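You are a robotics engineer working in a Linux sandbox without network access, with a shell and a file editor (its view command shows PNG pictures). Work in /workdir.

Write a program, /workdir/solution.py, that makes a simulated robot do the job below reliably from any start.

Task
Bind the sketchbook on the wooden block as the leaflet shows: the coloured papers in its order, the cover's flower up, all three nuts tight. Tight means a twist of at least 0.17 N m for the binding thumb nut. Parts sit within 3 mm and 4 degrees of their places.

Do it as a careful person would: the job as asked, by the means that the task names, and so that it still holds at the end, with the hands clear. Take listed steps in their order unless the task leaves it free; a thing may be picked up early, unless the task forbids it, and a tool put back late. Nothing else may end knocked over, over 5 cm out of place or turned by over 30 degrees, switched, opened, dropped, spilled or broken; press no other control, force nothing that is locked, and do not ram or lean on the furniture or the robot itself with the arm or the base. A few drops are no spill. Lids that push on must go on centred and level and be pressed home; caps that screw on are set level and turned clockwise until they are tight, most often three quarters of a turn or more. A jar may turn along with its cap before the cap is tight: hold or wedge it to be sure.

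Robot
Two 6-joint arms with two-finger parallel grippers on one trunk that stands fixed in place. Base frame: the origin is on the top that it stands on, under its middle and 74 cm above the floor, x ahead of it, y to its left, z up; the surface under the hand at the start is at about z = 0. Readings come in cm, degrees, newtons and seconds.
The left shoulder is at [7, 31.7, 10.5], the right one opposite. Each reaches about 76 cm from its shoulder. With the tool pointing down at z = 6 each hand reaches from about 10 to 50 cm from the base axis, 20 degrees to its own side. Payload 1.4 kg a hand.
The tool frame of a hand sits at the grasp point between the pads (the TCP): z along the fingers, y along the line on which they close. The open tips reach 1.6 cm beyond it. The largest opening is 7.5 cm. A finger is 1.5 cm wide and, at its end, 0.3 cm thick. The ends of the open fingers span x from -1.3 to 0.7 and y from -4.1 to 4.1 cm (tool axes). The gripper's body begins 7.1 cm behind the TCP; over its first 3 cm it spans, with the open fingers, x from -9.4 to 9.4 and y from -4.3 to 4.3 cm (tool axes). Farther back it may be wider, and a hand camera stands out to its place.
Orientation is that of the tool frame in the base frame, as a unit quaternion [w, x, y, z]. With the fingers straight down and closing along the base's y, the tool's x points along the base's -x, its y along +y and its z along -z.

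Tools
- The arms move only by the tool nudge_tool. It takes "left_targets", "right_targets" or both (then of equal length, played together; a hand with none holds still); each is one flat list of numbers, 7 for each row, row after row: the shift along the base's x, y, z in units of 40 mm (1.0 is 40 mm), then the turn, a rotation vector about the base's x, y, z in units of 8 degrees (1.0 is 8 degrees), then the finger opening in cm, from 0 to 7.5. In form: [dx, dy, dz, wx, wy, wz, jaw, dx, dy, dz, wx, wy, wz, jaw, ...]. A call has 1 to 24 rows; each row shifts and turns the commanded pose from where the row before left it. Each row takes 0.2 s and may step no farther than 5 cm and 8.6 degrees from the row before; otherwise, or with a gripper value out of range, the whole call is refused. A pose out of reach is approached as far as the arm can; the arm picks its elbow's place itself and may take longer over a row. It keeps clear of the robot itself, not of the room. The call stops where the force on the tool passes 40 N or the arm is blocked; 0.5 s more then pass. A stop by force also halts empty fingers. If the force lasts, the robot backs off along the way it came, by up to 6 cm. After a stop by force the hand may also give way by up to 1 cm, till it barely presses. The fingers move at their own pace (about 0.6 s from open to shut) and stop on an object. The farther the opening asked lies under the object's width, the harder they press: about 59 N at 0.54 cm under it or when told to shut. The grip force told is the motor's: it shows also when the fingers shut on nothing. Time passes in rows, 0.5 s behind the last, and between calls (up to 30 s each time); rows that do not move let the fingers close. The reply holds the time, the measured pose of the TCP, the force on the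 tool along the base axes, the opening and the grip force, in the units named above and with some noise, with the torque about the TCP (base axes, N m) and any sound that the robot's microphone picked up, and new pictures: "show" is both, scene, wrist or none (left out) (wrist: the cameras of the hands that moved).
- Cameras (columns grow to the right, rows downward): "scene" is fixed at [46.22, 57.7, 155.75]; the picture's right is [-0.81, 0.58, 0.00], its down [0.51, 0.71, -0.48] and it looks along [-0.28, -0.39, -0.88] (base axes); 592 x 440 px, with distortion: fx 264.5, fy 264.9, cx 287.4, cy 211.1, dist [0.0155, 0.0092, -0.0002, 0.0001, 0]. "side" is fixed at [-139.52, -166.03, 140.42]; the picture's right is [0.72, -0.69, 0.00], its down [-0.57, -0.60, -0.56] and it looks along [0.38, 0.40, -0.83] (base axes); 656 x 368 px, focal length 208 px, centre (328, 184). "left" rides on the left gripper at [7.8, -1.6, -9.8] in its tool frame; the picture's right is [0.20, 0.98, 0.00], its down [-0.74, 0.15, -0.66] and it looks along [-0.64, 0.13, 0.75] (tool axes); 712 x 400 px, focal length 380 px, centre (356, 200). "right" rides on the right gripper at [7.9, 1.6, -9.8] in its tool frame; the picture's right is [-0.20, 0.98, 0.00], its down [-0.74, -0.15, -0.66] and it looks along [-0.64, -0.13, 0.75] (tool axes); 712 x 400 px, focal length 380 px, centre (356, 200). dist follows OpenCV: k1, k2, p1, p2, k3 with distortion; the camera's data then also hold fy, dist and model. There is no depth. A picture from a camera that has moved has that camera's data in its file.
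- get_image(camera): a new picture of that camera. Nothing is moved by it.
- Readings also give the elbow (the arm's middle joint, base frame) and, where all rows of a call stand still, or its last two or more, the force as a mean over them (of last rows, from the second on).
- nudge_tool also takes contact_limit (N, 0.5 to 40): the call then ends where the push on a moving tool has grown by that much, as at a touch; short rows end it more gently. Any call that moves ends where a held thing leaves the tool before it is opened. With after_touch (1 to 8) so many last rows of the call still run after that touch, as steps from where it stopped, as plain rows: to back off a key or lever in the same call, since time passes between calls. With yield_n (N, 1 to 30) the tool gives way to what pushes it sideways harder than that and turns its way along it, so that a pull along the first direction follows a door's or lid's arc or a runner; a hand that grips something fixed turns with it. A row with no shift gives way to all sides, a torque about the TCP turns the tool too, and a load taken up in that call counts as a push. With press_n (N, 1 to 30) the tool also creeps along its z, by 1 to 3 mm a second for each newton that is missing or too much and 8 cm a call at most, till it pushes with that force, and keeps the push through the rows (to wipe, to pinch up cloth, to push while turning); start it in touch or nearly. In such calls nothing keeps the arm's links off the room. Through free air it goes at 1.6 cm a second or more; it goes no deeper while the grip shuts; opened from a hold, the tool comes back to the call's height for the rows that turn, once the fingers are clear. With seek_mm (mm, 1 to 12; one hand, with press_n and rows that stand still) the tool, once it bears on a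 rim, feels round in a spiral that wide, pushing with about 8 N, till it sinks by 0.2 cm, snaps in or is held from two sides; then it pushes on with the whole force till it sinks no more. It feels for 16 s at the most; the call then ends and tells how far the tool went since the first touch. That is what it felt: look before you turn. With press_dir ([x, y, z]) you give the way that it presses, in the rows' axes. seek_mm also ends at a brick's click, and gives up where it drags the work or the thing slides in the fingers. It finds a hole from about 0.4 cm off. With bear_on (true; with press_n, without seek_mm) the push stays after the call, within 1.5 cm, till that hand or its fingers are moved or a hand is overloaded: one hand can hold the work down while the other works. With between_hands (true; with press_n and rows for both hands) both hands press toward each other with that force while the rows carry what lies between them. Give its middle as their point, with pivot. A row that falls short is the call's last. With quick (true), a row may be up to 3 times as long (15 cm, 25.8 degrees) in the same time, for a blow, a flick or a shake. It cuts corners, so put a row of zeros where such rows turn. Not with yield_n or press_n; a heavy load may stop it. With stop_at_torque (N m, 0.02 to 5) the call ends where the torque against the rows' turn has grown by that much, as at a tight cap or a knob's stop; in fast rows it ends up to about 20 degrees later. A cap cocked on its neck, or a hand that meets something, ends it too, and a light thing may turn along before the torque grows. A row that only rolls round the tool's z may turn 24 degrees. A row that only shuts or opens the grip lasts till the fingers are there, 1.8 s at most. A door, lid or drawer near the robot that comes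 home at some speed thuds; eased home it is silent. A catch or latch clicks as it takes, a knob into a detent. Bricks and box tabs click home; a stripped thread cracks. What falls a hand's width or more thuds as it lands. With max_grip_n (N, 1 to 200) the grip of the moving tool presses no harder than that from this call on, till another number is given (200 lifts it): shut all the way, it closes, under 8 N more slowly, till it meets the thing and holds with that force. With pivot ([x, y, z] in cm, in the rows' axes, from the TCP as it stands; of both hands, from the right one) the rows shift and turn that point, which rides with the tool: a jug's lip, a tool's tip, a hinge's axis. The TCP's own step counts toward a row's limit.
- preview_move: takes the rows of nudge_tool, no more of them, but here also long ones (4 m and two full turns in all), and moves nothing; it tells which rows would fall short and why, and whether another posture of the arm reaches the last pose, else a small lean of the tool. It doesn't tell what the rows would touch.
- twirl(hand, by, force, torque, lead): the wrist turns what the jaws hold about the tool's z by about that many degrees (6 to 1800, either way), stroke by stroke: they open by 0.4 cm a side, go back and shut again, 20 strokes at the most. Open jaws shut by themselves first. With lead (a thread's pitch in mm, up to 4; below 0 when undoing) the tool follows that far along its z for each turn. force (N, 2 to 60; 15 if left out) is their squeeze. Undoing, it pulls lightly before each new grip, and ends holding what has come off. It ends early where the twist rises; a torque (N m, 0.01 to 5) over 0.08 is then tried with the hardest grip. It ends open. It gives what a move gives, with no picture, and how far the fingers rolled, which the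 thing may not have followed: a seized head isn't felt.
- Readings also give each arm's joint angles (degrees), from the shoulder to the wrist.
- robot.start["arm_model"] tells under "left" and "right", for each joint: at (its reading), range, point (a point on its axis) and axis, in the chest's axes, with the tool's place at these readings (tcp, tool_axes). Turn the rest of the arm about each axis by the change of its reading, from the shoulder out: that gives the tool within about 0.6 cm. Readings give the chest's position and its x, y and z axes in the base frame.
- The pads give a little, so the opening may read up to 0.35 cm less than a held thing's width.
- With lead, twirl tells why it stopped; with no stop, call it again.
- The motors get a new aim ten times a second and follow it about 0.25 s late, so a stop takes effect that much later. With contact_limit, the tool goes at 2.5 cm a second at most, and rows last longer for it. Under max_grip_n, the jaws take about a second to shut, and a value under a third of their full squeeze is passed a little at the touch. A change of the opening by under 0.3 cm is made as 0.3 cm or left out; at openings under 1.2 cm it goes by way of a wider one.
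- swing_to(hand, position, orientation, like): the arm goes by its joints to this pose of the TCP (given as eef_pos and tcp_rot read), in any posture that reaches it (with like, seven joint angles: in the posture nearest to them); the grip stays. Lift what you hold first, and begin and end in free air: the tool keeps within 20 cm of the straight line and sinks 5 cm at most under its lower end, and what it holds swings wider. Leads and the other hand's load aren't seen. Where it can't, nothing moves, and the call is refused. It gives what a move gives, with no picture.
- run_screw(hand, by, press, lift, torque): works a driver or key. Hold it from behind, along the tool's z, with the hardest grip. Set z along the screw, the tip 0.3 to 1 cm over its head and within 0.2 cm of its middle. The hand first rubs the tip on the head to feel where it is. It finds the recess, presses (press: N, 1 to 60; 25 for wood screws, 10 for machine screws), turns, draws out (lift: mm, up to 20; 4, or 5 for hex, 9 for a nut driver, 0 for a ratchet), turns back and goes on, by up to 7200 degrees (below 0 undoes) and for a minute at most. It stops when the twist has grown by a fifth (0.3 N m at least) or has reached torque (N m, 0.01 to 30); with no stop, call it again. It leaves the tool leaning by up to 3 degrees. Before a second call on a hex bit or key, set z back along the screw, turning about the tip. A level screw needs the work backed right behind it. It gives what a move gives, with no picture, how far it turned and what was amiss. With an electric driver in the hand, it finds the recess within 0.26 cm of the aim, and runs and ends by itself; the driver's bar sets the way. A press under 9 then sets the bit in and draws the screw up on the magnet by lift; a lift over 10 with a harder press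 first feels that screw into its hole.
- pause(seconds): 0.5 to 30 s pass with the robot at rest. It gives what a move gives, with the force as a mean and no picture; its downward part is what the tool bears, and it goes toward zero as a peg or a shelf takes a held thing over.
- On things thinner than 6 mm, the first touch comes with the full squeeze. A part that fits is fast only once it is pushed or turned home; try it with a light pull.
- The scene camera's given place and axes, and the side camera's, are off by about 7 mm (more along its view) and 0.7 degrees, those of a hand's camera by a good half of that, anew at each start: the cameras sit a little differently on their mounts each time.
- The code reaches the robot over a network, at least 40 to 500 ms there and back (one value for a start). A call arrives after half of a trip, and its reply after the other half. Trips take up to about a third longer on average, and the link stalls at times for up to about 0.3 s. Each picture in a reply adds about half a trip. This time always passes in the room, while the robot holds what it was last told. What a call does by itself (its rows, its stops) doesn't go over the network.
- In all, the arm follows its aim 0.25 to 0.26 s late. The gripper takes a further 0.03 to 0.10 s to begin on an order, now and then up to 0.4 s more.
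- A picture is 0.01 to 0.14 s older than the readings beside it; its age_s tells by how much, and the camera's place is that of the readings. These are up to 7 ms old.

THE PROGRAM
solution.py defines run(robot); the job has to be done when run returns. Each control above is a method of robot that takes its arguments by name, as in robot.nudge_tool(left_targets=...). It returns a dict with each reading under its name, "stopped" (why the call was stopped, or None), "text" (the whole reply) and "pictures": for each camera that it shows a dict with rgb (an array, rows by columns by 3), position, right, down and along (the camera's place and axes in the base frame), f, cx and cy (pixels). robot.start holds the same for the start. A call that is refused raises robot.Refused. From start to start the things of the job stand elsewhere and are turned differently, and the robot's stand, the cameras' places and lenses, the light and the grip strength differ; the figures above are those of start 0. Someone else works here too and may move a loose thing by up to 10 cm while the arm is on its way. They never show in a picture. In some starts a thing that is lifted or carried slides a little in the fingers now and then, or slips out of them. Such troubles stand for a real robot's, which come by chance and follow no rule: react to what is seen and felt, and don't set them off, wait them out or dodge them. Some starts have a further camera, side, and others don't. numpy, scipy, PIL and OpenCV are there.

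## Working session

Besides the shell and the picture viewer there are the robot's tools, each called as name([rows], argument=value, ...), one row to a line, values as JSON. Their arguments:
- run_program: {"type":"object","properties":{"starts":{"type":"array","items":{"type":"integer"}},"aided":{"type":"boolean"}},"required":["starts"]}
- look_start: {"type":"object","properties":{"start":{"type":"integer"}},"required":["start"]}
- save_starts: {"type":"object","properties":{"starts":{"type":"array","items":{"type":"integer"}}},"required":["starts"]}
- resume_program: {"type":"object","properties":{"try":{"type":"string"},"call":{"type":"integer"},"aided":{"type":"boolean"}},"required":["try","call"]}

Start 0 reads:
t: 0.0
left_eef_pos: [15.84, 53.89, 12.66]
left_tcp_rot: [-0.003, -0.003, 1.0, 0.003]
left_contact_force: [0.2, 0.6, -0.7]
left_ft_torque: [-0.01, 0.0, 0.05]
left_width: 7.49
left_gripper_force: 0.0
left_joint angles: [-58.9, 1.2, 0.0, 103.1, 75.6, 90.5, -58.7]
left_elbow: [7.31, 32.2, 36.9]
right_eef_pos: [39.76, -29.81, 13.14]
right_tcp_rot: [-0.001, -0.004, 1.0, 0.003]
right_contact_force: [-0.1, -0.3, -0.3]
right_ft_torque: [0.0, 0.0, 0.02]
right_width: 7.49
right_gripper_force: 0.0
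right_joint angles: [0.2, 24.9, 0.0, 72.7, 82.5, 89.7, -0.2]
right_elbow: [19.11, -29.89, 34.5]
chest position: [0.02, 0.0, 10.5]
chest axes: [[1.0, 0.0, 0.0], [0.0, 1.0, 0.0], [0.0, 0.0, 1.0]]
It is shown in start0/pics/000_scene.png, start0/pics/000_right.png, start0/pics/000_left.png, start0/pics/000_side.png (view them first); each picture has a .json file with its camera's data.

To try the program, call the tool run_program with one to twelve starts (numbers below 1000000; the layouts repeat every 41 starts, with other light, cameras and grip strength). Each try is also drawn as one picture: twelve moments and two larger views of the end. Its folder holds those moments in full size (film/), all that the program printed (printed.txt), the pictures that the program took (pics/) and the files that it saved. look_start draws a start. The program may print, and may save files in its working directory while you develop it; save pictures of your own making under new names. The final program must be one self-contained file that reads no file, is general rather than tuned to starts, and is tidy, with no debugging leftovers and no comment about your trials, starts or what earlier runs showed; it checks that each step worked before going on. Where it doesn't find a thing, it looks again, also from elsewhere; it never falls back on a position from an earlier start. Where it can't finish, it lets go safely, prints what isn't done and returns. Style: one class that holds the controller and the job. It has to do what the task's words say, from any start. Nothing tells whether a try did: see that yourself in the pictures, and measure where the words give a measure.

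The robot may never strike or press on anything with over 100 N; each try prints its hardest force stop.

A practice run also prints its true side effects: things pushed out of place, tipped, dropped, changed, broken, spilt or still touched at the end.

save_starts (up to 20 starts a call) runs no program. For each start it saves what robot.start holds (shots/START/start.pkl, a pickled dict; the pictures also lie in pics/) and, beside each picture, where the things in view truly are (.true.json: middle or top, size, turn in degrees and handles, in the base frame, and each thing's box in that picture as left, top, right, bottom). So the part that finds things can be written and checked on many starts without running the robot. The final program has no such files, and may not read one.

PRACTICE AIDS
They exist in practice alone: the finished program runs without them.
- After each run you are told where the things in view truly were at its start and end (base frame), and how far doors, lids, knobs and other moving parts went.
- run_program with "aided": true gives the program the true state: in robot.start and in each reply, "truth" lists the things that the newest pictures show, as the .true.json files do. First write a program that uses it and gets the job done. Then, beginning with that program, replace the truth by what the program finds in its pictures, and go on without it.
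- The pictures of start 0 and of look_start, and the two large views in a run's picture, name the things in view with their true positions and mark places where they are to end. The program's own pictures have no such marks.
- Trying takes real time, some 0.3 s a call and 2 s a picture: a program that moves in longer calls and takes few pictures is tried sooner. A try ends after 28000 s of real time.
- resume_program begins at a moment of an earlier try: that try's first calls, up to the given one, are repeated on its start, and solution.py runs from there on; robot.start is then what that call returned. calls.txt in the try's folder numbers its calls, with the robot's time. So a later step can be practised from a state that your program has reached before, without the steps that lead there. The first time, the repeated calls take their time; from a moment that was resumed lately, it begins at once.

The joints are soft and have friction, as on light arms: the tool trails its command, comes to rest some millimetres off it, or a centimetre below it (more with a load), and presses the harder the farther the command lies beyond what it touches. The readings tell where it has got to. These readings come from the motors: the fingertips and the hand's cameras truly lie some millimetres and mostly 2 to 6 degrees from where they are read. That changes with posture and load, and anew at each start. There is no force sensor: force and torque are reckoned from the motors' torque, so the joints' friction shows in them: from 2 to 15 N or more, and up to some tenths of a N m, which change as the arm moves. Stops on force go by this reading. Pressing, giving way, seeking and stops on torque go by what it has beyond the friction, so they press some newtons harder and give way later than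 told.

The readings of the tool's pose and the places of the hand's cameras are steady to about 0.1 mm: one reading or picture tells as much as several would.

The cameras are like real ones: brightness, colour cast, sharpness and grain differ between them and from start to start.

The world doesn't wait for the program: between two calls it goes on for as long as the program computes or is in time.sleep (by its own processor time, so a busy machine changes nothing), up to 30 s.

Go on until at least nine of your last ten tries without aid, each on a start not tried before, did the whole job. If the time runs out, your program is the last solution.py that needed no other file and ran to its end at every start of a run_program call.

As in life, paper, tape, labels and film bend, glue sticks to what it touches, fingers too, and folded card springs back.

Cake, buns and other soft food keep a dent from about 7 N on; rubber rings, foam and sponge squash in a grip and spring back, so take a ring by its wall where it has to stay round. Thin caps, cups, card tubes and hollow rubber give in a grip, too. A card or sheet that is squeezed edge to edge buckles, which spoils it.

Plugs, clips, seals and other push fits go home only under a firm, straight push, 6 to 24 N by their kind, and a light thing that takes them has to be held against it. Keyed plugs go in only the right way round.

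```bash
cd /workdir; ls -laR . | head -100; nproc; free -g; python3 -c "import numpy, scipy, cv2, PIL; print(numpy.__version__, scipy.__version__, cv2.__version__, PIL.__version__)"; python3 --version
```

```text
.:
total 16
drwxr-xr-x  4 agent agent 4096 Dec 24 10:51 .
drwxr-xr-x 22 root  root  4096 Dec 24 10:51 ..
drwxr-xr-x  2 agent agent 4096 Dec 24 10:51 pics
drwxr-xr-x  3 agent agent 4096 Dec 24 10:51 start0

./pics:
total 8
drwxr-xr-x 2 agent agent 4096 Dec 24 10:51 .
drwxr-xr-x 4 agent agent 4096 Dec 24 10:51 ..

./start0:
total 12
drwxr-xr-x 3 agent agent 4096 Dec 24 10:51 .
drwxr-xr-x 4 agent agent 4096 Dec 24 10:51 ..
drwxr-xr-x 2 agent agent 4096 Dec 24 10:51 pics

./start0/pics:
total 1456
drwxr-xr-x 2 agent agent   4096 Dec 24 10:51 .
drwxr-xr-x 3 agent agent   4096 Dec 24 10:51 ..
-rw-r--r-- 1 agent agent    193 Jan  1  1970 000_left.json
-rw-r--r-- 1 agent agent 388935 Jan  1  1970 000_left.png
-rw-r--r-- 1 agent agent    195 Jan  1  1970 000_right.json
-rw-r--r-- 1 agent agent 342833 Jan  1  1970 000_right.png
-rw-r--r-- 1 agent agent    272 Jan  1  1970 000_scene.json
-rw-r--r-- 1 agent agent 340982 Jan  1  1970 000_scene.png
-rw-r--r-- 1 agent agent    200 Jan  1  1970 000_side.json
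-rw-r--r-- 1 agent agent 385916 Jan  1  1970 000_side.png
2
               total        used        free      shared  buff/cache   available
Mem:               3           0           3           0           0           3
Swap:              0           0           0
2.3.5 1.16.1 4.12.0 12.3.0
Python 3.13.15
```

View /workdir/start0/pics/000_scene.png

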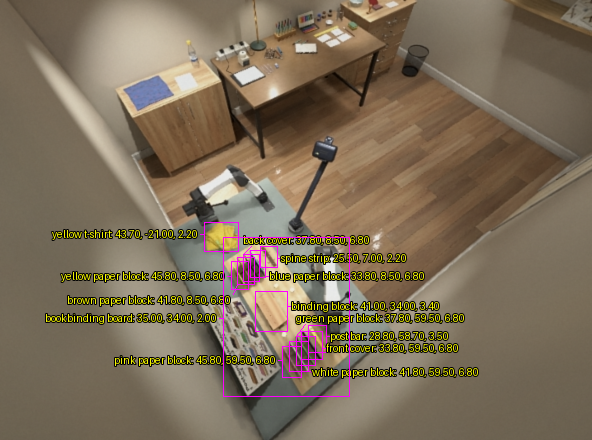

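View /workdir/start0/pics/000_right.png

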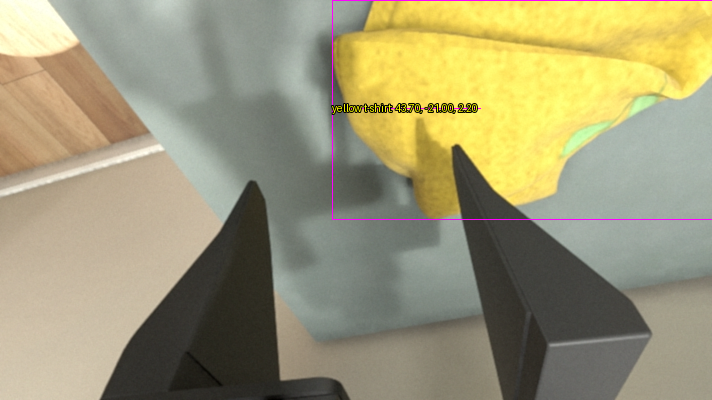

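View /workdir/start0/pics/000_left.png

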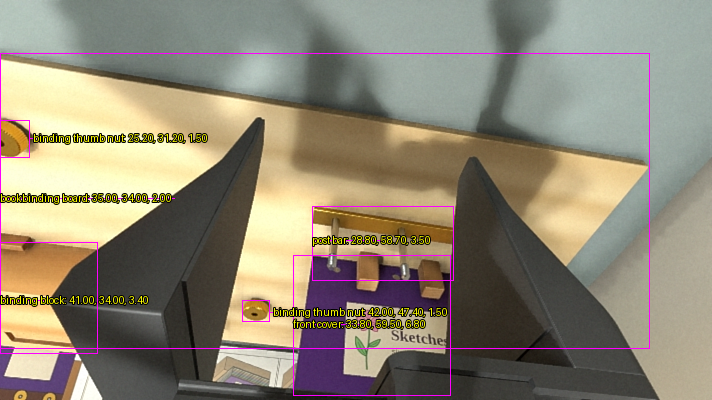

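View /workdir/start0/pics/000_side.png

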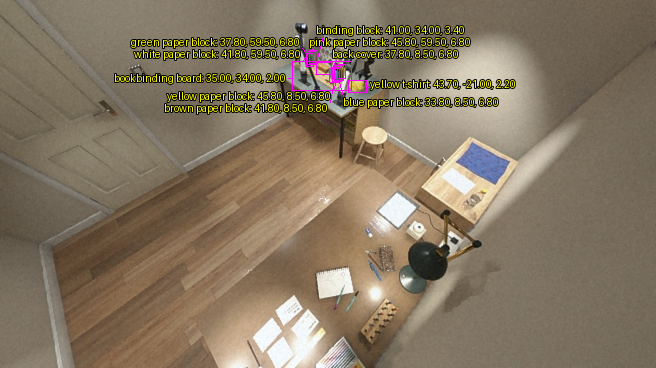

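save_starts(starts=[0,1,2,3,4,5,6,7,8,9,10,11,12,13,14,15,16,17,18,19])

```text
shots/0: start.pkl, pics/000_scene.true.json, pics/000_right.true.json, pics/000_left.true.json, pics/000_side.true.json
shots/1: start.pkl, pics/000_scene.true.json, pics/000_right.true.json, pics/000_left.true.json
shots/2: start.pkl, pics/000_scene.true.json, pics/000_right.true.json, pics/000_left.true.json
shots/3: start.pkl, pics/000_scene.true.json, pics/000_right.true.json, pics/000_left.true.json
shots/4: start.pkl, pics/000_scene.true.json, pics/000_right.true.json, pics/000_left.true.json, pics/000_side.true.json
shots/5: start.pkl, pics/000_scene.true.json, pics/000_right.true.json, pics/000_left.true.json
shots/6: start.pkl, pics/000_scene.true.json, pics/000_right.true.json, pics/000_left.true.json
shots/7: start.pkl, pics/000_scene.true.json, pics/000_right.true.json, pics/000_left.true.json, pics/000_side.true.json
shots/8: start.pkl, pics/000_scene.true.json, pics/000_right.true.json, pics/000_left.true.json, pics/000_side.true.json
shots/9: start.pkl, pics/000_scene.true.json, pics/000_right.true.json, pics/000_left.true.json, pics/000_side.true.json
shots/10: start.pkl, pics/000_scene.true.json, pics/000_right.true.json, pics/000_left.true.json, pics/000_side.true.json
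shots/11: start.pkl, pics/000_scene.true.json, pics/000_right.true.json, pics/000_left.true.json
shots/12: start.pkl, pics/000_scene.true.json, pics/000_right.true.json, pics/000_left.true.json, pics/000_side.true.json
shots/13: start.pkl, pics/000_scene.true.json, pics/000_right.true.json, pics/000_left.true.json
shots/14: start.pkl, pics/000_scene.true.json, pics/000_right.true.json, pics/000_left.true.json, pics/000_side.true.json
shots/15: start.pkl, pics/000_scene.true.json, pics/000_right.true.json, pics/000_left.true.json, pics/000_side.true.json
shots/16: start.pkl, pics/000_scene.true.json, pics/000_right.true.json, pics/000_left.true.json
shots/17: start.pkl, pics/000_scene.true.json, pics/000_right.true.json, pics/000_left.true.json, pics/000_side.true.json
shots/18: start.pkl, pics/000_scene.true.json, pics/000_right.true.json, pics/000_left.true.json, pics/000_side.true.json
shots/19: start.pkl, pics/000_scene.true.json, pics/000_right.true.json, pics/000_left.true.json, pics/000_side.true.json
```

```bash
cd /workdir; cat start0/pics/*.json; ls -R shots | head -40
```

```text
{"position": [8.03, 52.1, 22.49], "right": [-0.2095, 0.9778, 0.0078], "down": [0.7407, 0.1535, 0.6541], "along": [0.6384, 0.1428, -0.7564], "f": 380.3, "cx": 356.0, "cy": 200.0, "age_s": 0.018}{"position": [31.96, -28.23, 22.94], "right": [0.1933, 0.9811, 0.0057], "down": [0.74, -0.1496, 0.6558], "along": [0.6442, -0.1226, -0.7549], "f": 380.3, "cx": 356.0, "cy": 200.0, "age_s": 0.032}{"position": [46.22, 57.7, 155.75], "right": [-0.8135, 0.5815, 0.0], "down": [0.5111, 0.715, -0.4771], "along": [-0.2774, -0.3881, -0.8789], "f": 264.5, "cx": 287.4, "cy": 211.1, "fy": 264.9, "dist": [0.0155, 0.0092, -0.0002, 0.0001, 0], "model": "radial", "age_s": 0.017}{"position": [-139.52, -166.03,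 140.42], "right": [0.7242, -0.6896, 0.0], "down": [-0.5725, -0.6012, -0.5575], "along": [0.3845, 0.4037, -0.8302], "f": 208.0, "cx": 328.0, "cy": 184.0, "age_s": 0.028}shots:
0
1
10
11
12
13
14
15
16
17
18
19
2
3
4
5
6
7
8
9

shots/0:
pics
start.pkl

shots/0/pics:
000_left.json
000_left.png
000_left.true.json
000_right.json
000_right.png
000_right.true.json
000_scene.json
000_scene.png
000_scene.true.json
000_side.json
000_side.png
000_side.true.json
```

```bash
cd /workdir; cat shots/0/pics/000_scene.true.json; echo; cat shots/0/pics/000_left.true.json; echo; python3 -c "
import pickle
s=pickle.load(open('shots/0/start.pkl','rb'))
for k,v in s.items():
    if k=='pictures':
        for c,p in v.items(): print(c,{a:(b if a!='rgb' else b.shape) for a,b in p.items()})
    else: print(k,':',v)
"
```

```text
{"time_s": 0.0, "things": [{"name": "post bar", "centre": [28.8, 58.7, 3.5], "size": [14.0, 1.6, 5.1], "yaw": 89.0, "tilt": 0, "foot_top_z": [0.9, 6.0], "box": [308, 325, 326, 352]}, {"name": "back cover", "centre": [37.8, 8.5, 6.8], "size": [14.8, 11.8, 0.3], "yaw": 90.0, "tilt": 90, "foot_top_z": [0.9, 12.7], "box": [243, 254, 259, 281]}, {"name": "white paper block", "centre": [41.8, 59.5, 6.8], "size": [14.8, 11.8, 0.5], "yaw": 90.0, "tilt": 90, "foot_top_z": [0.9, 12.7], "box": [289, 341, 308, 371]}, {"name": "yellow paper block", "centre": [45.8, 8.5, 6.8], "size": [14.8, 11.8, 0.5], "yaw": 90.0, "tilt": 90, "foot_top_z": [0.9, 12.7], "box": [231, 261, 248, 289]}, {"name": "pink paper block", "centre": [45.8, 59.5, 6.8], "size": [14.8, 11.8, 0.5], "yaw": 90.0, "tilt": 90, "foot_top_z": [0.9, 12.7], "box": [282, 346, 301, 377]}, {"name": "blue paper block", "centre": [33.8, 8.5, 6.8], "size": [14.8, 11.8, 0.5], "yaw": 90.0, "tilt": 90, "foot_top_z": [0.9, 12.7],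 "box": [250, 250, 265, 277]}, {"name": "green paper block", "centre": [37.8, 59.5, 6.8], "size": [14.8, 11.8, 0.5], "yaw": 90.0, "tilt": 90, "foot_top_z": [0.9, 12.7], "box": [296, 336, 315, 365]}, {"name": "brown paper block", "centre": [41.8, 8.5, 6.8], "size": [14.8, 11.8, 0.5], "yaw": 90.0, "tilt": 90, "foot_top_z": [0.9, 12.7], "box": [237, 257, 254, 284]}, {"name": "front cover", "centre": [33.8, 59.5, 6.8], "size": [14.8, 11.8, 0.3], "yaw": 90.0, "tilt": 90, "foot_top_z": [0.9, 12.7], "box": [301, 331, 322, 359]}, {"name": "spine strip", "centre": [25.5, 7.0, 2.2], "size": [14.8, 2.2, 0.5], "yaw": -90.0, "tilt": 0, "foot_top_z": [1.9, 2.4], "box": [260, 246, 277, 267]}, {"name": "binding thumb nut", "centre": [25.2, 31.2, 1.5], "size": [2.4, 2.4, 1.2], "yaw": 41.0, "tilt": 0, "foot_top_z": [0.9, 2.1]}, {"name": "binding thumb nut", "centre": [42.0, 47.4, 1.5], "size": [2.4, 2.4, 1.2], "yaw": 100.0, "tilt": 0, "foot_top_z": [0.9, 2.1]}, {"name": "yellow t-shirt", "centre": [43.7, -21.0, 2.2], "corners": [[44.0, -30.5, 1.7], [54.3, -17.9, 1.0], [38.1, -9.4, 0.5], [32.7, -22.8, 1.5]], "top_z": 6.5, "own_corners": [[38.7, -23.3, 0.3], [44.1, -20.4, 0.2], [46.9, -27.2, 0.1], [39.3, -9.5, 0.1]], "lies_open": 0.22, "neck": [48.2, -17.5, 0.2], "box": [204, 222, 238, 251]}, {"name": "bookbinding board", "centre": [35.0, 34.0, 2.0], "size": [80.0, 30.0, 3.9], "yaw": -90.0, "tilt": 0, "foot_top_z": [0.0, 3.9], "box": [223, 237, 349, 396]}, {"name": "binding block", "centre": [41.0, 34.0, 3.4], "size": [18.0, 9.0, 5.0], "yaw": -90.0, "tilt": 0, "foot_top_z": [0.9, 5.9], "box": [255, 291, 287, 331]}]}
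{"time_s": 0.0, "things": [{"name": "post bar", "centre": [28.8, 58.7, 3.5], "size": [14.0, 1.6, 5.1], "yaw": 89.0, "tilt": 0, "foot_top_z": [0.9, 6.0], "box": [312, 206, 453, 280]}, {"name": "back cover", "centre": [37.8, 8.5, 6.8], "size": [14.8, 11.8, 0.3], "yaw": 90.0, "tilt": 90, "foot_top_z": [0.9, 12.7]}, {"name": "white paper block", "centre": [41.8, 59.5, 6.8], "size": [14.8, 11.8, 0.5], "yaw": 90.0, "tilt": 90, "foot_top_z": [0.9, 12.7]}, {"name": "yellow paper block", "centre": [45.8, 8.5, 6.8], "size": [14.8, 11.8, 0.5], "yaw": 90.0, "tilt": 90, "foot_top_z": [0.9, 12.7]}, {"name": "pink paper block", "centre": [45.8, 59.5, 6.8], "size": [14.8, 11.8, 0.5], "yaw": 90.0, "tilt": 90, "foot_top_z": [0.9, 12.7]}, {"name": "blue paper block", "centre": [33.8, 8.5, 6.8], "size": [14.8, 11.8, 0.5], "yaw": 90.0, "tilt": 90, "foot_top_z": [0.9, 12.7]}, {"name": "green paper block", "centre": [37.8, 59.5, 6.8], "size": [14.8, 11.8, 0.5], "yaw": 90.0, "tilt": 90, "foot_top_z": [0.9, 12.7]}, {"name": "brown paper block", "centre": [41.8, 8.5, 6.8], "size": [14.8, 11.8, 0.5], "yaw": 90.0, "tilt": 90, "foot_top_z": [0.9, 12.7]}, {"name": "front cover", "centre": [33.8, 59.5, 6.8], "size": [14.8, 11.8, 0.3], "yaw": 90.0, "tilt": 90, "foot_top_z": [0.9, 12.7], "box": [293, 255, 450, 395]}, {"name": "spine strip", "centre": [25.5, 7.0, 2.2], "size": [14.8, 2.2, 0.5], "yaw": -90.0, "tilt": 0, "foot_top_z": [1.9, 2.4]}, {"name": "binding thumb nut", "centre": [25.2, 31.2, 1.5], "size": [2.4, 2.4, 1.2], "yaw": 41.0, "tilt": 0, "foot_top_z": [0.9, 2.1], "box": [0, 120, 29, 157]}, {"name": "binding thumb nut", "centre": [42.0, 47.4, 1.5], "size": [2.4, 2.4, 1.2], "yaw": 100.0, "tilt": 0, "foot_top_z": [0.9, 2.1], "box": [242, 300, 269, 321]}, {"name": "yellow t-shirt", "centre": [43.7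, -21.0, 2.2], "corners": [[44.0, -30.5, 1.7], [54.3, -17.9, 1.0], [38.1, -9.4, 0.5], [32.7, -22.8, 1.5]], "top_z": 6.5, "own_corners": [[38.7, -23.3, 0.3], [44.1, -20.4, 0.2], [46.9, -27.2, 0.1], [39.3, -9.5, 0.1]], "lies_open": 0.22, "neck": [48.2, -17.5, 0.2]}, {"name": "bookbinding board", "centre": [35.0, 34.0, 2.0], "size": [80.0, 30.0, 3.9], "yaw": -90.0, "tilt": 0, "foot_top_z": [0.0, 3.9], "box": [0, 53, 649, 348]}, {"name": "binding block", "centre": [41.0, 34.0, 3.4], "size": [18.0, 9.0, 5.0], "yaw": -90.0, "tilt": 0, "foot_top_z": [0.9, 5.9], "box": [0, 242, 97, 353]}]}
stopped : None
text : t: 0.0
left_eef_pos: [15.84, 53.89, 12.66]
left_tcp_rot: [-0.003, -0.003, 1.0, 0.003]
left_contact_force: [0.2, 0.6, -0.7]
left_ft_torque: [-0.01, 0.0, 0.05]
left_width: 7.49
left_gripper_force: 0.0
left_joint angles: [-58.9, 1.2, 0.0, 103.1, 75.6, 90.5, -58.7]
left_elbow: [7.31, 32.2, 36.9]
right_eef_pos: [39.76, -29.81, 13.14]
right_tcp_rot: [-0.001, -0.004, 1.0, 0.003]
right_contact_force: [-0.1, -0.3, -0.3]
right_ft_torque: [0.0, 0.0, 0.02]
right_width: 7.49
right_gripper_force: 0.0
right_joint angles: [0.2, 24.9, 0.0, 72.7, 82.5, 89.7, -0.2]
right_elbow: [19.11, -29.89, 34.5]
chest position: [0.02, 0.0, 10.5]
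chest axes: [[1.0, 0.0, 0.0], [0.0, 1.0, 0.0], [0.0, 0.0, 1.0]]
t : 0.0
left_eef_pos : [15.84, 53.89, 12.66]
left_tcp_rot : [-0.003, -0.003, 1.0, 0.003]
left_contact_force : [0.2, 0.6, -0.7]
left_ft_torque : [-0.01, 0.0, 0.05]
left_width : 7.49
left_gripper_force : 0.0
left_joint angles : [-58.9, 1.2, 0.0, 103.1, 75.6, 90.5, -58.7]
left_elbow : [7.31, 32.2, 36.9]
right_eef_pos : [39.76, -29.81, 13.14]
right_tcp_rot : [-0.001, -0.004, 1.0, 0.003]
right_contact_force : [-0.1, -0.3, -0.3]
right_ft_torque : [0.0, 0.0, 0.02]
right_width : 7.49
right_gripper_force : 0.0
right_joint angles : [0.2, 24.9, 0.0, 72.7, 82.5, 89.7, -0.2]
right_elbow : [19.11, -29.89, 34.5]
chest position : [0.02, 0.0, 10.5]
chest axes : [[1.0, 0.0, 0.0], [0.0, 1.0, 0.0], [0.0, 0.0, 1.0]]
scene {'position': array([ 46.22,  57.7 , 155.75]), 'right': array([-0.8135,  0.5815,  0.    ]), 'down': array([ 0.5111,  0.715 , -0.4771]), 'along': array([-0.2774, -0.3881, -0.8789]), 'f': 264.5, 'cx': 287.4, 'cy': 211.1, 'fy': 264.9, 'dist': array([ 0.0155,  0.0092, -0.0002,  0.0001,  0.    ]), 'model': 'radial', 'age_s': 0.017, 'rgb': (440, 592, 3)}
right {'position': array([ 31.96, -28.23,  22.94]), 'right': array([0.1933, 0.9811, 0.0057]), 'down': array([ 0.74  , -0.1496,  0.6558]), 'along': array([ 0.6442, -0.1226, -0.7549]), 'f': 380.3, 'cx': 356.0, 'cy': 200.0, 'age_s': 0.032, 'rgb': (400, 712, 3)}
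left {'position': array([ 8.03, 52.1 , 22.49]), 'right': array([-0.2095,  0.9778,  0.0078]), 'down': array([0.7407, 0.1535, 0.6541]), 'along': array([ 0.6384,  0.1428, -0.7564]), 'f': 380.3, 'cx': 356.0, 'cy': 200.0, 'age_s': 0.018, 'rgb': (400, 712, 3)}
side {'position': array([-139.52, -166.03,  140.42]), 'right': array([ 0.7242, -0.6896,  0.    ]), 'down': array([-0.5725, -0.6012, -0.5575]), 'along': array([ 0.3845,  0.4037, -0.8302]), 'f': 208.0, 'cx': 328.0, 'cy': 184.0, 'age_s': 0.028, 'rgb': (368, 656, 3)}
arm_model : {'left': {'at': [-58.95, 1.21, 0.0, 103.1, 75.56, 90.46, -58.67], 'range': [[-148.0, 173.0], [-88.0, 118.0], [0.0, 0.0], [2.0, 175.0], [-88.0, 88.0], [2.0, 178.0], [-118.0, 118.0]], 'point': [[6.0, 30.0, -4.09], [7.03, 31.71, 0.0], [7.03, 31.71, 0.0], [7.32, 32.19, 26.4], [20.33, 53.8, 26.16], [22.38, 57.2, 18.76], [20.32, 53.83, 15.23]], 'axis': [[0.0, 0.0, -1.0], [-0.8567, 0.5158, 0.0], [0.0, 0.0, 0.0], [-0.8567, 0.5158, 0.0], [-0.8567, 0.5158, 0.0], [0.5158, 0.8567, 0.0022], [0.0058, -0.006, 1.0]], 'slides': [False, False, False, False, False, False, False], 'tcp': [15.84, 53.89, 2.15], 'tool_axes': [[-1.0, -0.0048, 0.0057], [-0.0048, 1.0, 0.0061], [-0.0058, 0.006, -1.0]]}, 'right': {'at': [0.23, 24.89, 0.0, 72.72, 82.47, 89.73, -0.2], 'range': [[-148.0, 173.0], [-88.0, 118.0], [0.0, 0.0], [2.0, 175.0], [-88.0, 88.0], [2.0, 178.0], [-118.0, 118.0]], 'point': [[6.0, -30.0, -4.09], [8.0, -29.99, 0.0], [8.0, -29.99, 0.0], [19.11, -29.95, 23.95], [44.19, -29.85, 26.66], [48.13, -29.83, 19.25], [44.17, -29.83, 15.73]], 'axis': [[0.0, 0.0, 1.0], [-0.004, 1.0, 0.0], [0.0, 0.0, 0.0], [-0.004, 1.0, 0.0], [-0.004, 1.0, 0.0], [-1.0, -0.004, 0.0012], [-0.0012, 0.0048, -1.0]], 'slides': [False, False, False, False, False, False, False], 'tcp': [39.76, -29.8, 2.63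], 'tool_axes': [[-1.0, -0.0075, 0.0012], [-0.0075, 1.0, 0.0048], [-0.0012, 0.0048, -1.0]]}}
```

save_starts(starts=[20,21,22,23,24,25,26,27,28,29,30,31,32,33,34,35,36,37,38,39])

```text
shots/20: start.pkl, pics/000_scene.true.json, pics/000_right.true.json, pics/000_left.true.json
shots/21: start.pkl, pics/000_scene.true.json, pics/000_right.true.json, pics/000_left.true.json, pics/000_side.true.json
shots/22: start.pkl, pics/000_scene.true.json, pics/000_right.true.json, pics/000_left.true.json
shots/23: start.pkl, pics/000_scene.true.json, pics/000_right.true.json, pics/000_left.true.json
shots/24: start.pkl, pics/000_scene.true.json, pics/000_right.true.json, pics/000_left.true.json, pics/000_side.true.json
shots/25: start.pkl, pics/000_scene.true.json, pics/000_right.true.json, pics/000_left.true.json, pics/000_side.true.json
shots/26: start.pkl, pics/000_scene.true.json, pics/000_right.true.json, pics/000_left.true.json, pics/000_side.true.json
shots/27: start.pkl, pics/000_scene.true.json, pics/000_right.true.json, pics/000_left.true.json
shots/28: start.pkl, pics/000_scene.true.json, pics/000_right.true.json, pics/000_left.true.json
shots/29: start.pkl, pics/000_scene.true.json, pics/000_right.true.json, pics/000_left.true.json, pics/000_side.true.json
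shots/30: start.pkl, pics/000_scene.true.json, pics/000_right.true.json, pics/000_left.true.json, pics/000_side.true.json
shots/31: start.pkl, pics/000_scene.true.json, pics/000_right.true.json, pics/000_left.true.json, pics/000_side.true.json
shots/32: start.pkl, pics/000_scene.true.json, pics/000_right.true.json, pics/000_left.true.json, pics/000_side.true.json
shots/33: start.pkl, pics/000_scene.true.json, pics/000_right.true.json, pics/000_left.true.json, pics/000_side.true.json
shots/34: start.pkl, pics/000_scene.true.json, pics/000_right.true.json, pics/000_left.true.json, pics/000_side.true.json
shots/35: start.pkl, pics/000_scene.true.json, pics/000_right.true.json, pics/000_left.true.json, pics/000_side.true.json
shots/36: start.pkl, pics/000_scene.true.json, pics/000_right.true.json, pics/000_left.true.json
shots/37: start.pkl, pics/000_scene.true.json, pics/000_right.true.json, pics/000_left.true.json, pics/000_side.true.json
shots/38: start.pkl, pics/000_scene.true.json, pics/000_right.true.json, pics/000_left.true.json, pics/000_side.true.json
shots/39: start.pkl, pics/000_scene.true.json, pics/000_right.true.json, pics/000_left.true.json, pics/000_side.true.json
```

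save_starts(starts=[40,41,42,43])

```text
shots/40: start.pkl, pics/000_scene.true.json, pics/000_right.true.json, pics/000_left.true.json, pics/000_side.true.json
shots/41: start.pkl, pics/000_scene.true.json, pics/000_right.true.json, pics/000_left.true.json, pics/000_side.true.json
shots/42: start.pkl, pics/000_scene.true.json, pics/000_right.true.json, pics/000_left.true.json, pics/000_side.true.json
shots/43: start.pkl, pics/000_scene.true.json, pics/000_right.true.json, pics/000_left.true.json
```

```bash
cd /workdir; cat > summ.py <<'E'
import pickle, json, glob
for i in range(44):
    try: s=pickle.load(open(f'shots/{i}/start.pkl','rb'))
    except Exception: continue
    th={}
    for f in glob.glob(f'shots/{i}/pics/*.true.json'):
        for t in json.load(open(f))['things']:
            th[(t['name'],tuple(t['centre']))]=t
    def g(n): return [t for k,t in th.items() if k[0]==n]
    b=g('binding block')[0]; bd=g('bookbinding board')[0]
    print(i,'L',s['left_eef_pos'],'R',s['right_eef_pos'],'block',b['centre'],b['yaw'],'board',bd['centre'],bd['yaw'],bd['size'], 'scene',s['pictures']['scene']['position'], s['pictures']['scene']['rgb'].shape, s['pictures']['scene']['f'],s['pictures']['left']['f'],s['pictures']['left']['rgb'].shape)
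E
python3 summ.py
```

```text
0 L [15.84, 53.89, 12.66] R [39.76, -29.81, 13.14] block [41.0, 34.0, 3.4] -90.0 board [35.0, 34.0, 2.0] -90.0 [80.0, 30.0, 3.9] scene [ 46.22  57.7  155.75] (440, 592, 3) 264.5 380.3 (400, 712, 3)
1 L [15.86, 53.94, 12.61] R [39.92, -29.74, 13.07] block [41.0, 34.0, 3.4] -90.0 board [35.0, 34.0, 2.0] -90.0 [80.0, 30.0, 3.9] scene [-120.47 -161.79  157.81] (440, 592, 3) 234.7 380.3 (400, 712, 3)
2 L [18.71, 62.59, 12.36] R [39.71, -29.75, 13.11] block [41.0, 34.0, 3.4] -90.0 board [35.0, 34.0, 2.0] -90.0 [80.0, 30.0, 3.9] scene [-8.27  3.87 64.11] (440, 592, 3) 285.2 380.3 (400, 712, 3)
3 L [15.8, 53.88, 12.45] R [39.88, -29.75, 13.1] block [41.0, 34.0, 3.4] -90.0 board [35.0, 34.0, 2.0] -90.0 [80.0, 30.0, 3.9] scene [-136.1  -176.04  132.77] (440, 592, 3) 247.4 380.3 (400, 712, 3)
4 L [39.94, 29.76, 12.05] R [39.68, -29.74, 12.97] block [36.0, 39.0, 3.4] -90.0 board [30.0, 39.0, 2.0] -90.0 [80.0, 30.0, 3.9] scene [-9.82  4.69 62.88] (440, 592, 3) 301.4 380.3 (400, 712, 3)
5 L [15.84, 53.9, 13.17] R [39.88, -29.69, 13.12] block [41.0, 34.0, 3.4] -90.0 board [35.0, 34.0, 2.0] -90.0 [80.0, 30.0, 3.9] scene [-168.09 -179.41   89.71] (440, 592, 3) 298.2 380.3 (400, 712, 3)
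6 L [15.8, 53.89, 12.58] R [39.88, -29.73, 13.1] block [41.0, 34.0, 3.4] -90.0 board [35.0, 34.0, 2.0] -90.0 [80.0, 30.0, 3.9] scene [-9.51  4.17 62.84] (440, 592, 3) 313.3 380.3 (400, 712, 3)
7 L [15.85, 53.9, 12.58] R [39.83, -29.79, 13.11] block [41.0, 34.0, 3.4] -90.0 board [35.0, 34.0, 2.0] -90.0 [80.0, 30.0, 3.9] scene [-170.43 -182.55  155.09] (440, 592, 3) 333.7 380.3 (400, 712, 3)
8 L [18.83, 62.53, 12.04] R [39.83, -29.78, 13.12] block [41.0, 34.0, 3.4] -90.0 board [35.0, 34.0, 2.0] -90.0 [80.0, 30.0, 3.9] scene [-143.   -165.08  138.22] (440, 592, 3) 247.5 380.3 (400, 712, 3)
9 L [18.86, 62.51, 11.69] R [39.76, -29.76, 12.95] block [41.0, 34.0, 3.4] -90.0 board [35.0, 34.0, 2.0] -90.0 [80.0, 30.0, 3.9] scene [-119.23 -176.02  145.35] (440, 592, 3) 237.9 380.3 (400, 712, 3)
10 L [15.81, 53.97, 13.48] R [39.7, -29.77, 12.94] block [41.0, 39.0, 3.4] -90.0 board [35.0, 39.0, 2.0] -90.0 [80.0, 30.0, 3.9] scene [-153.57 -164.08  124.16] (440, 592, 3) 258.0 380.3 (400, 712, 3)
11 L [15.85, 53.83, 12.54] R [39.91, -29.76, 13.1] block [41.0, 34.0, 3.4] -90.0 board [35.0, 34.0, 2.0] -90.0 [80.0, 30.0, 3.9] scene [-8.01  4.03 64.66] (440, 592, 3) 231.2 380.3 (400, 712, 3)
12 L [15.87, 53.99, 13.19] R [39.87, -29.77, 13.11] block [41.0, 34.0, 3.4] -90.0 board [35.0, 34.0, 2.0] -90.0 [80.0, 30.0, 3.9] scene [-117.44 -164.63  156.02] (440, 592, 3) 230.4 380.3 (400, 712, 3)
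13 L [6.99, 57.01, 13.01] R [39.78, -29.76, 13.15] block [36.0, 34.0, 3.4] -90.0 board [30.0, 34.0, 2.0] -90.0 [80.0, 30.0, 3.9] scene [-9.38  3.41 62.52] (440, 592, 3) 267.2 380.3 (400, 712, 3)
14 L [39.98, 29.71, 11.4] R [39.8, -29.76, 13.11] block [36.0, 34.0, 3.4] -90.0 board [30.0, 34.0, 2.0] -90.0 [80.0, 30.0, 3.9] scene [-9.16  4.78 63.66] (440, 592, 3) 294.4 380.3 (400, 712, 3)
15 L [15.82, 53.91, 12.68] R [39.91, -29.79, 13.12] block [41.0, 34.0, 3.4] -90.0 board [35.0, 34.0, 2.0] -90.0 [80.0, 30.0, 3.9] scene [-130.28 -160.87  151.9 ] (440, 592, 3) 239.5 380.3 (400, 712, 3)
16 L [15.87, 53.95, 13.33] R [39.74, -29.73, 13.19] block [41.0, 34.0, 3.4] -90.0 board [35.0, 34.0, 2.0] -90.0 [80.0, 30.0, 3.9] scene [-137.9  -182.49  123.66] (440, 592, 3) 254.5 380.3 (400, 712, 3)
17 L [39.96, 29.72, 11.24] R [39.85, -29.74, 13.12] block [36.0, 39.0, 3.4] -90.0 board [30.0, 39.0, 2.0] -90.0 [80.0, 30.0, 3.9] scene [-10.34   4.24  62.15] (440, 592, 3) 223.6 380.3 (400, 712, 3)
18 L [39.9, 29.75, 12.68] R [39.71, -29.76, 13.13] block [36.0, 39.0, 3.4] -90.0 board [30.0, 39.0, 2.0] -90.0 [80.0, 30.0, 3.9] scene [-10.4    5.84  63.31] (440, 592, 3) 257.2 380.3 (400, 712, 3)
19 L [15.88, 53.94, 13.15] R [39.87, -29.72, 13.1] block [41.0, 34.0, 3.4] -90.0 board [35.0, 34.0, 2.0] -90.0 [80.0, 30.0, 3.9] scene [ -92.83 -179.6   153.8 ] (440, 592, 3) 257.2 380.3 (400, 712, 3)
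20 L [15.86, 53.9, 13.22] R [39.92, -29.72, 13.11] block [41.0, 34.0, 3.4] -90.0 board [35.0, 34.0, 2.0] -90.0 [80.0, 30.0, 3.9] scene [-139.88 -175.8   129.26] (440, 592, 3) 250.7 380.3 (400, 712, 3)
21 L [15.82, 53.85, 12.63] R [39.84, -29.73, 13.1] block [41.0, 34.0, 3.4] -90.0 board [35.0, 34.0, 2.0] -90.0 [80.0, 30.0, 3.9] scene [-108.66 -169.08  156.7 ] (440, 592, 3) 233.2 380.3 (400, 712, 3)
22 L [15.84, 53.94, 13.2] R [39.87, -29.71, 13.1] block [41.0, 34.0, 3.4] -90.0 board [35.0, 34.0, 2.0] -90.0 [80.0, 30.0, 3.9] scene [-135.59 -181.55  126.42] (440, 592, 3) 250.7 380.3 (400, 712, 3)
23 L [39.86, 29.74, 13.2] R [39.79, -29.76, 13.12] block [36.0, 39.0, 3.4] -90.0 board [30.0, 39.0, 2.0] -90.0 [80.0, 30.0, 3.9] scene [-8.32  4.1  64.23] (440, 592, 3) 244.6 380.3 (400, 712, 3)
24 L [8.61, 64.22, 13.13] R [39.95, -29.77, 13.1] block [36.0, 34.0, 3.4] -90.0 board [30.0, 34.0, 2.0] -90.0 [80.0, 30.0, 3.9] scene [-141.78 -168.08  140.34] (440, 592, 3) 245.2 380.3 (400, 712, 3)
25 L [15.82, 53.9, 13.02] R [39.94, -29.74, 13.1] block [41.0, 34.0, 3.4] -90.0 board [35.0, 34.0, 2.0] -90.0 [80.0, 30.0, 3.9] scene [ 58.24  52.26 156.03] (440, 592, 3) 286.6 380.3 (400, 712, 3)
26 L [15.88, 53.98, 13.36] R [39.74, -29.77, 13.17] block [41.0, 34.0, 3.4] -90.0 board [35.0, 34.0, 2.0] -90.0 [80.0, 30.0, 3.9] scene [-115.72 -181.1   141.79] (440, 592, 3) 245.1 380.3 (400, 712, 3)
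27 L [18.64, 62.48, 12.03] R [39.86, -29.74, 13.1] block [41.0, 34.0, 3.4] -90.0 board [35.0, 34.0, 2.0] -90.0 [80.0, 30.0, 3.9] scene [-132.56 -175.95  136.01] (440, 592, 3) 246.1 380.3 (400, 712, 3)
28 L [8.69, 64.23, 13.15] R [39.94, -29.76, 13.08] block [36.0, 39.0, 3.4] -90.0 board [30.0, 39.0, 2.0] -90.0 [80.0, 30.0, 3.9] scene [-10.29   5.22  62.87] (440, 592, 3) 289.3 380.3 (400, 712, 3)
29 L [15.86, 53.94, 13.22] R [39.84, -29.75, 13.1] block [41.0, 34.0, 3.4] -90.0 board [35.0, 34.0, 2.0] -90.0 [80.0, 30.0, 3.9] scene [-119.64 -174.5   145.71] (440, 592, 3) 236.2 380.3 (400, 712, 3)
30 L [8.46, 55.28, 13.91] R [39.74, -29.76, 12.97] block [41.0, 39.0, 3.4] -90.0 board [35.0, 39.0, 2.0] -90.0 [80.0, 30.0, 3.9] scene [ 45.65  64.8  154.95] (440, 592, 3) 268.3 380.3 (400, 712, 3)
31 L [15.83, 53.88, 13.28] R [39.76, -29.79, 13.17] block [41.0, 34.0, 3.4] -90.0 board [35.0, 34.0, 2.0] -90.0 [80.0, 30.0, 3.9] scene [-117.21 -167.34  153.94] (440, 592, 3) 231.7 380.3 (400, 712, 3)
32 L [18.62, 62.45, 10.79] R [39.75, -29.75, 13.18] block [41.0, 34.0, 3.4] -90.0 board [35.0, 34.0, 2.0] -90.0 [80.0, 30.0, 3.9] scene [-136.25 -158.37  150.36] (440, 592, 3) 239.7 380.3 (400, 712, 3)
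33 L [15.85, 53.96, 13.59] R [39.73, -29.79, 13.2] block [41.0, 34.0, 3.4] -90.0 board [35.0, 34.0, 2.0] -90.0 [80.0, 30.0, 3.9] scene [-172.75 -177.64  157.01] (440, 592, 3) 331.7 380.3 (400, 712, 3)
34 L [18.61, 62.44, 11.21] R [39.87, -29.75, 13.08] block [41.0, 34.0, 3.4] -90.0 board [35.0, 34.0, 2.0] -90.0 [80.0, 30.0, 3.9] scene [-9.42  3.61 62.6 ] (440, 592, 3) 232.5 380.3 (400, 712, 3)
35 L [15.84, 53.95, 13.47] R [39.91, -29.75, 13.08] block [41.0, 34.0, 3.4] -90.0 board [35.0, 34.0, 2.0] -90.0 [80.0, 30.0, 3.9] scene [-119.93 -174.12  145.87] (440, 592, 3) 235.9 380.3 (400, 712, 3)
36 L [18.79, 62.35, 11.89] R [39.81, -29.76, 13.09] block [41.0, 34.0, 3.4] -90.0 board [35.0, 34.0, 2.0] -90.0 [80.0, 30.0, 3.9] scene [-153.64 -174.9   117.51] (440, 592, 3) 262.1 380.3 (400, 712, 3)
37 L [15.87, 53.91, 13.19] R [39.88, -29.71, 13.13] block [41.0, 34.0, 3.4] -90.0 board [35.0, 34.0, 2.0] -90.0 [80.0, 30.0, 3.9] scene [-9.69  4.17 62.67] (440, 592, 3) 275.6 380.3 (400, 712, 3)
38 L [39.98, 29.72, 11.55] R [39.98, -29.74, 13.08] block [36.0, 34.0, 3.4] -90.0 board [30.0, 34.0, 2.0] -90.0 [80.0, 30.0, 3.9] scene [-112.32 -181.8   145.95] (440, 592, 3) 246.9 380.3 (400, 712, 3)
39 L [18.65, 62.31, 9.8] R [39.85, -29.71, 13.12] block [41.0, 34.0, 3.4] -90.0 board [35.0, 34.0, 2.0] -90.0 [80.0, 30.0, 3.9] scene [-159.74 -168.21  117.68] (440, 592, 3) 262.1 380.3 (400, 712, 3)
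40 L [15.85, 53.96, 13.38] R [39.88, -29.74, 13.09] block [41.0, 34.0, 3.4] -90.0 board [35.0, 34.0, 2.0] -90.0 [80.0, 30.0, 3.9] scene [ 48.49  53.86 156.93] (440, 592, 3) 263.5 380.3 (400, 712, 3)
41 L [15.85, 53.9, 12.65] R [39.73, -29.79, 13.13] block [41.0, 34.0, 3.4] -90.0 board [35.0, 34.0, 2.0] -90.0 [80.0, 30.0, 3.9] scene [-128.08 -166.21  148.64] (440, 592, 3) 240.3 380.3 (400, 712, 3)
42 L [15.88, 53.94, 12.59] R [39.89, -29.77, 13.06] block [41.0, 34.0, 3.4] -90.0 board [35.0, 34.0, 2.0] -90.0 [80.0, 30.0, 3.9] scene [-136.86 -149.14  157.52] (440, 592, 3) 238.1 380.3 (400, 712, 3)
43 L [18.78, 62.44, 12.35] R [39.75, -29.77, 13.12] block [41.0, 34.0, 3.4] -90.0 board [35.0, 34.0, 2.0] -90.0 [80.0, 30.0, 3.9] scene [-156.31 -165.26  126.35] (440, 592, 3) 256.0 380.3 (400, 712, 3)
```

```bash
cd /workdir; cat > summ2.py <<'E'
import pickle, json, glob
for i in range(44):
    th={}
    for f in glob.glob(f'shots/{i}/pics/*.true.json'):
        for t in json.load(open(f))['things']:
            th[(t['name'],tuple(t['centre']))]=t
    b=[t for k,t in th.items() if k[0]=='binding block'][0]
    out=[]
    for k,t in sorted(th.items()):
        if k[0] in('binding block','bookbinding board'): continue
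        c=t['centre']
        n=k[0].replace(' paper block','').replace('binding thumb ','').replace(' cover','').replace('spine ','').replace('post ','')
        if t.get('tilt')==90: out.append(f"{n}({c[0]-b['centre'][0]:.1f},{c[1]-b['centre'][1]:.1f};{t['yaw']:.0f})")
        else: out.append(f"{n}({c[0]-b['centre'][0]:.1f},{c[1]-b['centre'][1]:.1f},{c[2]};{t.get('yaw',0):.0f})")
    if i<16 or i>40: print(i,b['centre'][:2],' '.join(out))
E
python3 summ2.py
python3 -c "
import cv2, numpy as np
ims=[cv2.imread(f'shots/{i}/pics/000_scene.png') for i in (2,4,6,13)]
cv2.imwrite('m.png',np.vstack([np.hstack(ims[:2]),np.hstack(ims[2:])]))
ims=[cv2.imread(f'shots/{i}/pics/000_left.png') for i in (2,4,14,13)]
cv2.imwrite('m2.png',np.vstack([np.hstack(ims[:2]),np.hstack(ims[2:])]))
"
```

```text
0 [41.0, 34.0] back(-3.2,-25.5;90) nut(-15.8,-2.8,1.5;41) nut(1.0,13.4,1.5;100) blue(-7.2,-25.5;90) brown(0.8,-25.5;90) front(-7.2,25.5;90) green(-3.2,25.5;90) pink(4.8,25.5;90) bar(-12.2,24.7,3.5;89) strip(-15.5,-27.0,2.2;-90) white(0.8,25.5;90) yellow(4.8,-25.5;90) yellow t-shirt(2.7,-55.0,2.2;0)
1 [41.0, 34.0] back(-3.2,-25.5;90) nut(-14.8,16.6,1.5;126) blue(-7.2,-25.5;90) brown(0.8,-25.5;90) front(-7.2,25.5;90) green(-3.2,25.5;90) pink(4.8,25.5;90) bar(-20.8,35.0,3.5;166) strip(-15.5,-27.0,2.2;-90) white(0.8,25.5;90) yellow(4.8,-25.5;90) yellow t-shirt(2.7,-55.0,2.2;0)
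2 [41.0, 34.0] back(-3.2,-25.5;90) nut(-20.8,-5.0,1.5;28) nut(-14.2,-0.2,1.5;-8) nut(-11.2,-13.0,1.5;-48) blue(-7.2,-25.5;90) brown(0.8,-25.5;90) front(-7.2,25.5;90) green(-3.2,25.5;90) pink(4.8,25.5;90) bar(-18.8,32.4,3.5;-132) strip(-15.5,-27.0,2.2;-90) white(0.8,25.5;90) yellow(4.8,-25.5;90) yellow t-shirt(2.7,-55.0,2.2;0)
3 [41.0, 34.0] back(-3.2,-25.5;90) blue(-7.2,-25.5;90) brown(0.8,-25.5;90) front(-7.2,25.5;90) green(-3.2,25.5;90) pink(4.8,25.5;90) bar(-9.6,6.9,3.5;99) strip(-15.5,-27.0,2.2;-90) white(0.8,25.5;90) yellow(4.8,-25.5;90) yellow t-shirt(2.7,-55.0,2.2;0)
4 [36.0, 39.0] back(-3.2,-25.5;90) nut(-15.7,-8.3,1.5;-68) nut(-10.4,35.5,1.5;-97) blue(-7.2,-25.5;90) bookbinding leaflet(21.0,0.0,13.3;-90) brown(0.8,-25.5;90) front(-7.2,25.5;90) green(-3.2,25.5;90) pink(4.8,25.5;90) bar(-18.2,23.0,3.5;121) strip(-15.5,-27.0,2.2;-90) white(0.8,25.5;90) yellow(4.8,-25.5;90) yellow t-shirt(2.7,-55.0,2.2;0)
5 [41.0, 34.0] back(-3.2,-25.5;90) blue(-7.2,-25.5;90) brown(0.8,-25.5;90) front(-7.2,25.5;90) green(-3.2,25.5;90) pink(4.8,25.5;90) bar(-22.4,30.2,3.3;-36) strip(-15.5,-27.0,2.2;-90) white(0.8,25.5;90) yellow(4.8,-25.5;90) yellow t-shirt(2.7,-55.0,2.2;0)
6 [41.0, 34.0] back(-3.2,-25.5;90) nut(-21.9,5.4,0.8;113) nut(-19.8,-30.6,1.5;-42) blue(-7.2,-25.5;90) brown(0.8,-25.5;90) front(-7.2,25.5;90) green(-3.2,25.5;90) pink(4.8,25.5;90) bar(-9.9,25.3,3.5;93) strip(-15.5,-27.0,2.2;-90) white(0.8,25.5;90) yellow(4.8,-25.5;90) yellow t-shirt(2.7,-55.0,2.2;0)
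7 [41.0, 34.0] back(-3.2,-25.5;90) nut(-25.0,8.6,0.6;-145) nut(-15.2,-1.7,1.5;-97) blue(-7.2,-25.5;90) brown(0.8,-25.5;90) front(-7.2,25.5;90) green(-3.2,25.5;90) pink(4.8,25.5;90) bar(-14.4,31.7,3.5;45) strip(-15.5,-27.0,2.2;-90) white(0.8,25.5;90) yellow(4.8,-25.5;90) yellow t-shirt(2.7,-55.0,2.2;0)
8 [41.0, 34.0] back(-3.2,-25.5;90) nut(-8.8,6.3,1.5;-124) nut(-6.8,14.0,1.5;-139) blue(-7.2,-25.5;90) brown(0.8,-25.5;90) front(-7.2,25.5;90) green(-3.2,25.5;90) pink(4.8,25.5;90) bar(-15.0,-3.1,3.5;157) strip(-15.5,-27.0,2.2;-90) white(0.8,25.5;90) yellow(4.8,-25.5;90) yellow t-shirt(2.7,-55.0,2.2;0)
9 [41.0, 34.0] back(-3.2,-25.5;90) nut(-20.6,25.4,1.5;145) nut(-10.4,11.0,1.5;63) blue(-7.2,-25.5;90) brown(0.8,-25.5;90) front(-7.2,25.5;90) green(-3.2,25.5;90) pink(4.8,25.5;90) bar(-15.9,34.5,3.5;92) strip(-15.5,-27.0,2.2;-90) white(0.8,25.5;90) yellow(4.8,-25.5;90) yellow t-shirt(2.7,-55.0,2.2;0)
10 [41.0, 39.0] back(-3.2,-25.5;90) nut(-14.2,24.3,1.5;-127) blue(-7.2,-25.5;90) brown(0.8,-25.5;90) front(-7.2,25.5;90) green(-3.2,25.5;90) paint box(-7.2,-5.0,-16.3;-90) paint kit board(0.0,-5.0,-17.4;-90) pink(4.8,25.5;90) bar(-13.9,8.3,3.5;-8) strip(-15.5,-27.0,2.2;-90) white(0.8,25.5;90) yellow(4.8,-25.5;90) yellow t-shirt(2.7,-55.0,2.2;0)
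11 [41.0, 34.0] back(-3.2,-25.5;90) nut(-19.4,1.7,1.5;157) nut(-13.8,5.2,1.5;-33) nut(-10.6,-21.3,1.5;-125) blue(-7.2,-25.5;90) brown(0.8,-25.5;90) front(-7.2,25.5;90) green(-3.2,25.5;90) pink(4.8,25.5;90) bar(-18.3,21.9,3.5;95) strip(-15.5,-27.0,2.2;-90) white(0.8,25.5;90) yellow(4.8,-25.5;90) yellow t-shirt(2.7,-55.0,2.2;0)
12 [41.0, 34.0] back(-3.2,-25.5;90) nut(-21.7,15.4,1.1;113) nut(3.1,13.1,1.5;-167) blue(-7.2,-25.5;90) brown(0.8,-25.5;90) front(-7.2,25.5;90) green(-3.2,25.5;90) pink(4.8,25.5;90) bar(-18.9,24.6,3.5;139) strip(-15.5,-27.0,2.2;-90) white(0.8,25.5;90) yellow(4.8,-25.5;90) yellow t-shirt(2.7,-55.0,2.2;0)
13 [36.0, 34.0] back(-3.2,-25.5;90) nut(-25.4,8.3,0.6;-60) nut(-18.2,28.7,1.5;-115) nut(-11.2,-27.8,1.5;-18) blue(-7.2,-25.5;90) brown(0.8,-25.5;90) front(-7.2,25.5;90) green(-3.2,25.5;90) pink(4.8,25.5;90) bar(8.5,9.9,3.5;-95) strip(-15.5,-27.0,2.2;-90) white(0.8,25.5;90) yellow(4.8,-25.5;90) yellow t-shirt(2.7,-55.0,2.2;0)
14 [36.0, 34.0] back(-3.2,-25.5;90) nut(-22.3,10.8,0.6;180) nut(-22.1,-4.6,0.9;74) blue(-7.2,-25.5;90) bookbinding leaflet(21.0,0.0,13.3;-90) brown(0.8,-25.5;90) front(-7.2,25.5;90) green(-3.2,25.5;90) pink(4.8,25.5;90) bar(-17.4,24.9,3.5;-79) strip(-15.5,-27.0,2.2;-90) white(0.8,25.5;90) yellow(4.8,-25.5;90) yellow t-shirt(2.7,-55.0,2.2;0)
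15 [41.0, 34.0] back(-3.2,-25.5;90) nut(-17.2,-1.8,1.5;123) nut(-13.2,5.1,1.5;91) nut(-9.7,-4.3,1.5;25) blue(-7.2,-25.5;90) brown(0.8,-25.5;90) front(-7.2,25.5;90) green(-3.2,25.5;90) pink(4.8,25.5;90) bar(-16.6,22.0,3.5;-34) strip(-15.5,-27.0,2.2;-90) white(0.8,25.5;90) yellow(4.8,-25.5;90) yellow t-shirt(2.7,-55.0,2.2;0)
41 [41.0, 34.0] back(-3.2,-25.5;90) nut(-15.8,-2.8,1.5;41) nut(1.0,13.4,1.5;100) blue(-7.2,-25.5;90) brown(0.8,-25.5;90) front(-7.2,25.5;90) green(-3.2,25.5;90) pink(4.8,25.5;90) bar(-12.2,24.7,3.5;89) strip(-15.5,-27.0,2.2;-90) white(0.8,25.5;90) yellow(4.8,-25.5;90) yellow t-shirt(2.7,-55.0,2.2;0)
42 [41.0, 34.0] back(-3.2,-25.5;90) nut(-14.8,16.6,1.5;126) blue(-7.2,-25.5;90) brown(0.8,-25.5;90) front(-7.2,25.5;90) green(-3.2,25.5;90) pink(4.8,25.5;90) bar(-20.8,35.0,3.5;166) strip(-15.5,-27.0,2.2;-90) white(0.8,25.5;90) yellow(4.8,-25.5;90) yellow t-shirt(2.7,-55.0,2.2;0)
43 [41.0, 34.0] back(-3.2,-25.5;90) blue(-7.2,-25.5;90) brown(0.8,-25.5;90) front(-7.2,25.5;90) green(-3.2,25.5;90) pink(4.8,25.5;90) bar(-18.8,32.4,3.5;-132) strip(-15.5,-27.0,2.2;-90) white(0.8,25.5;90) yellow(4.8,-25.5;90) yellow t-shirt(2.7,-55.0,2.2;0)
```

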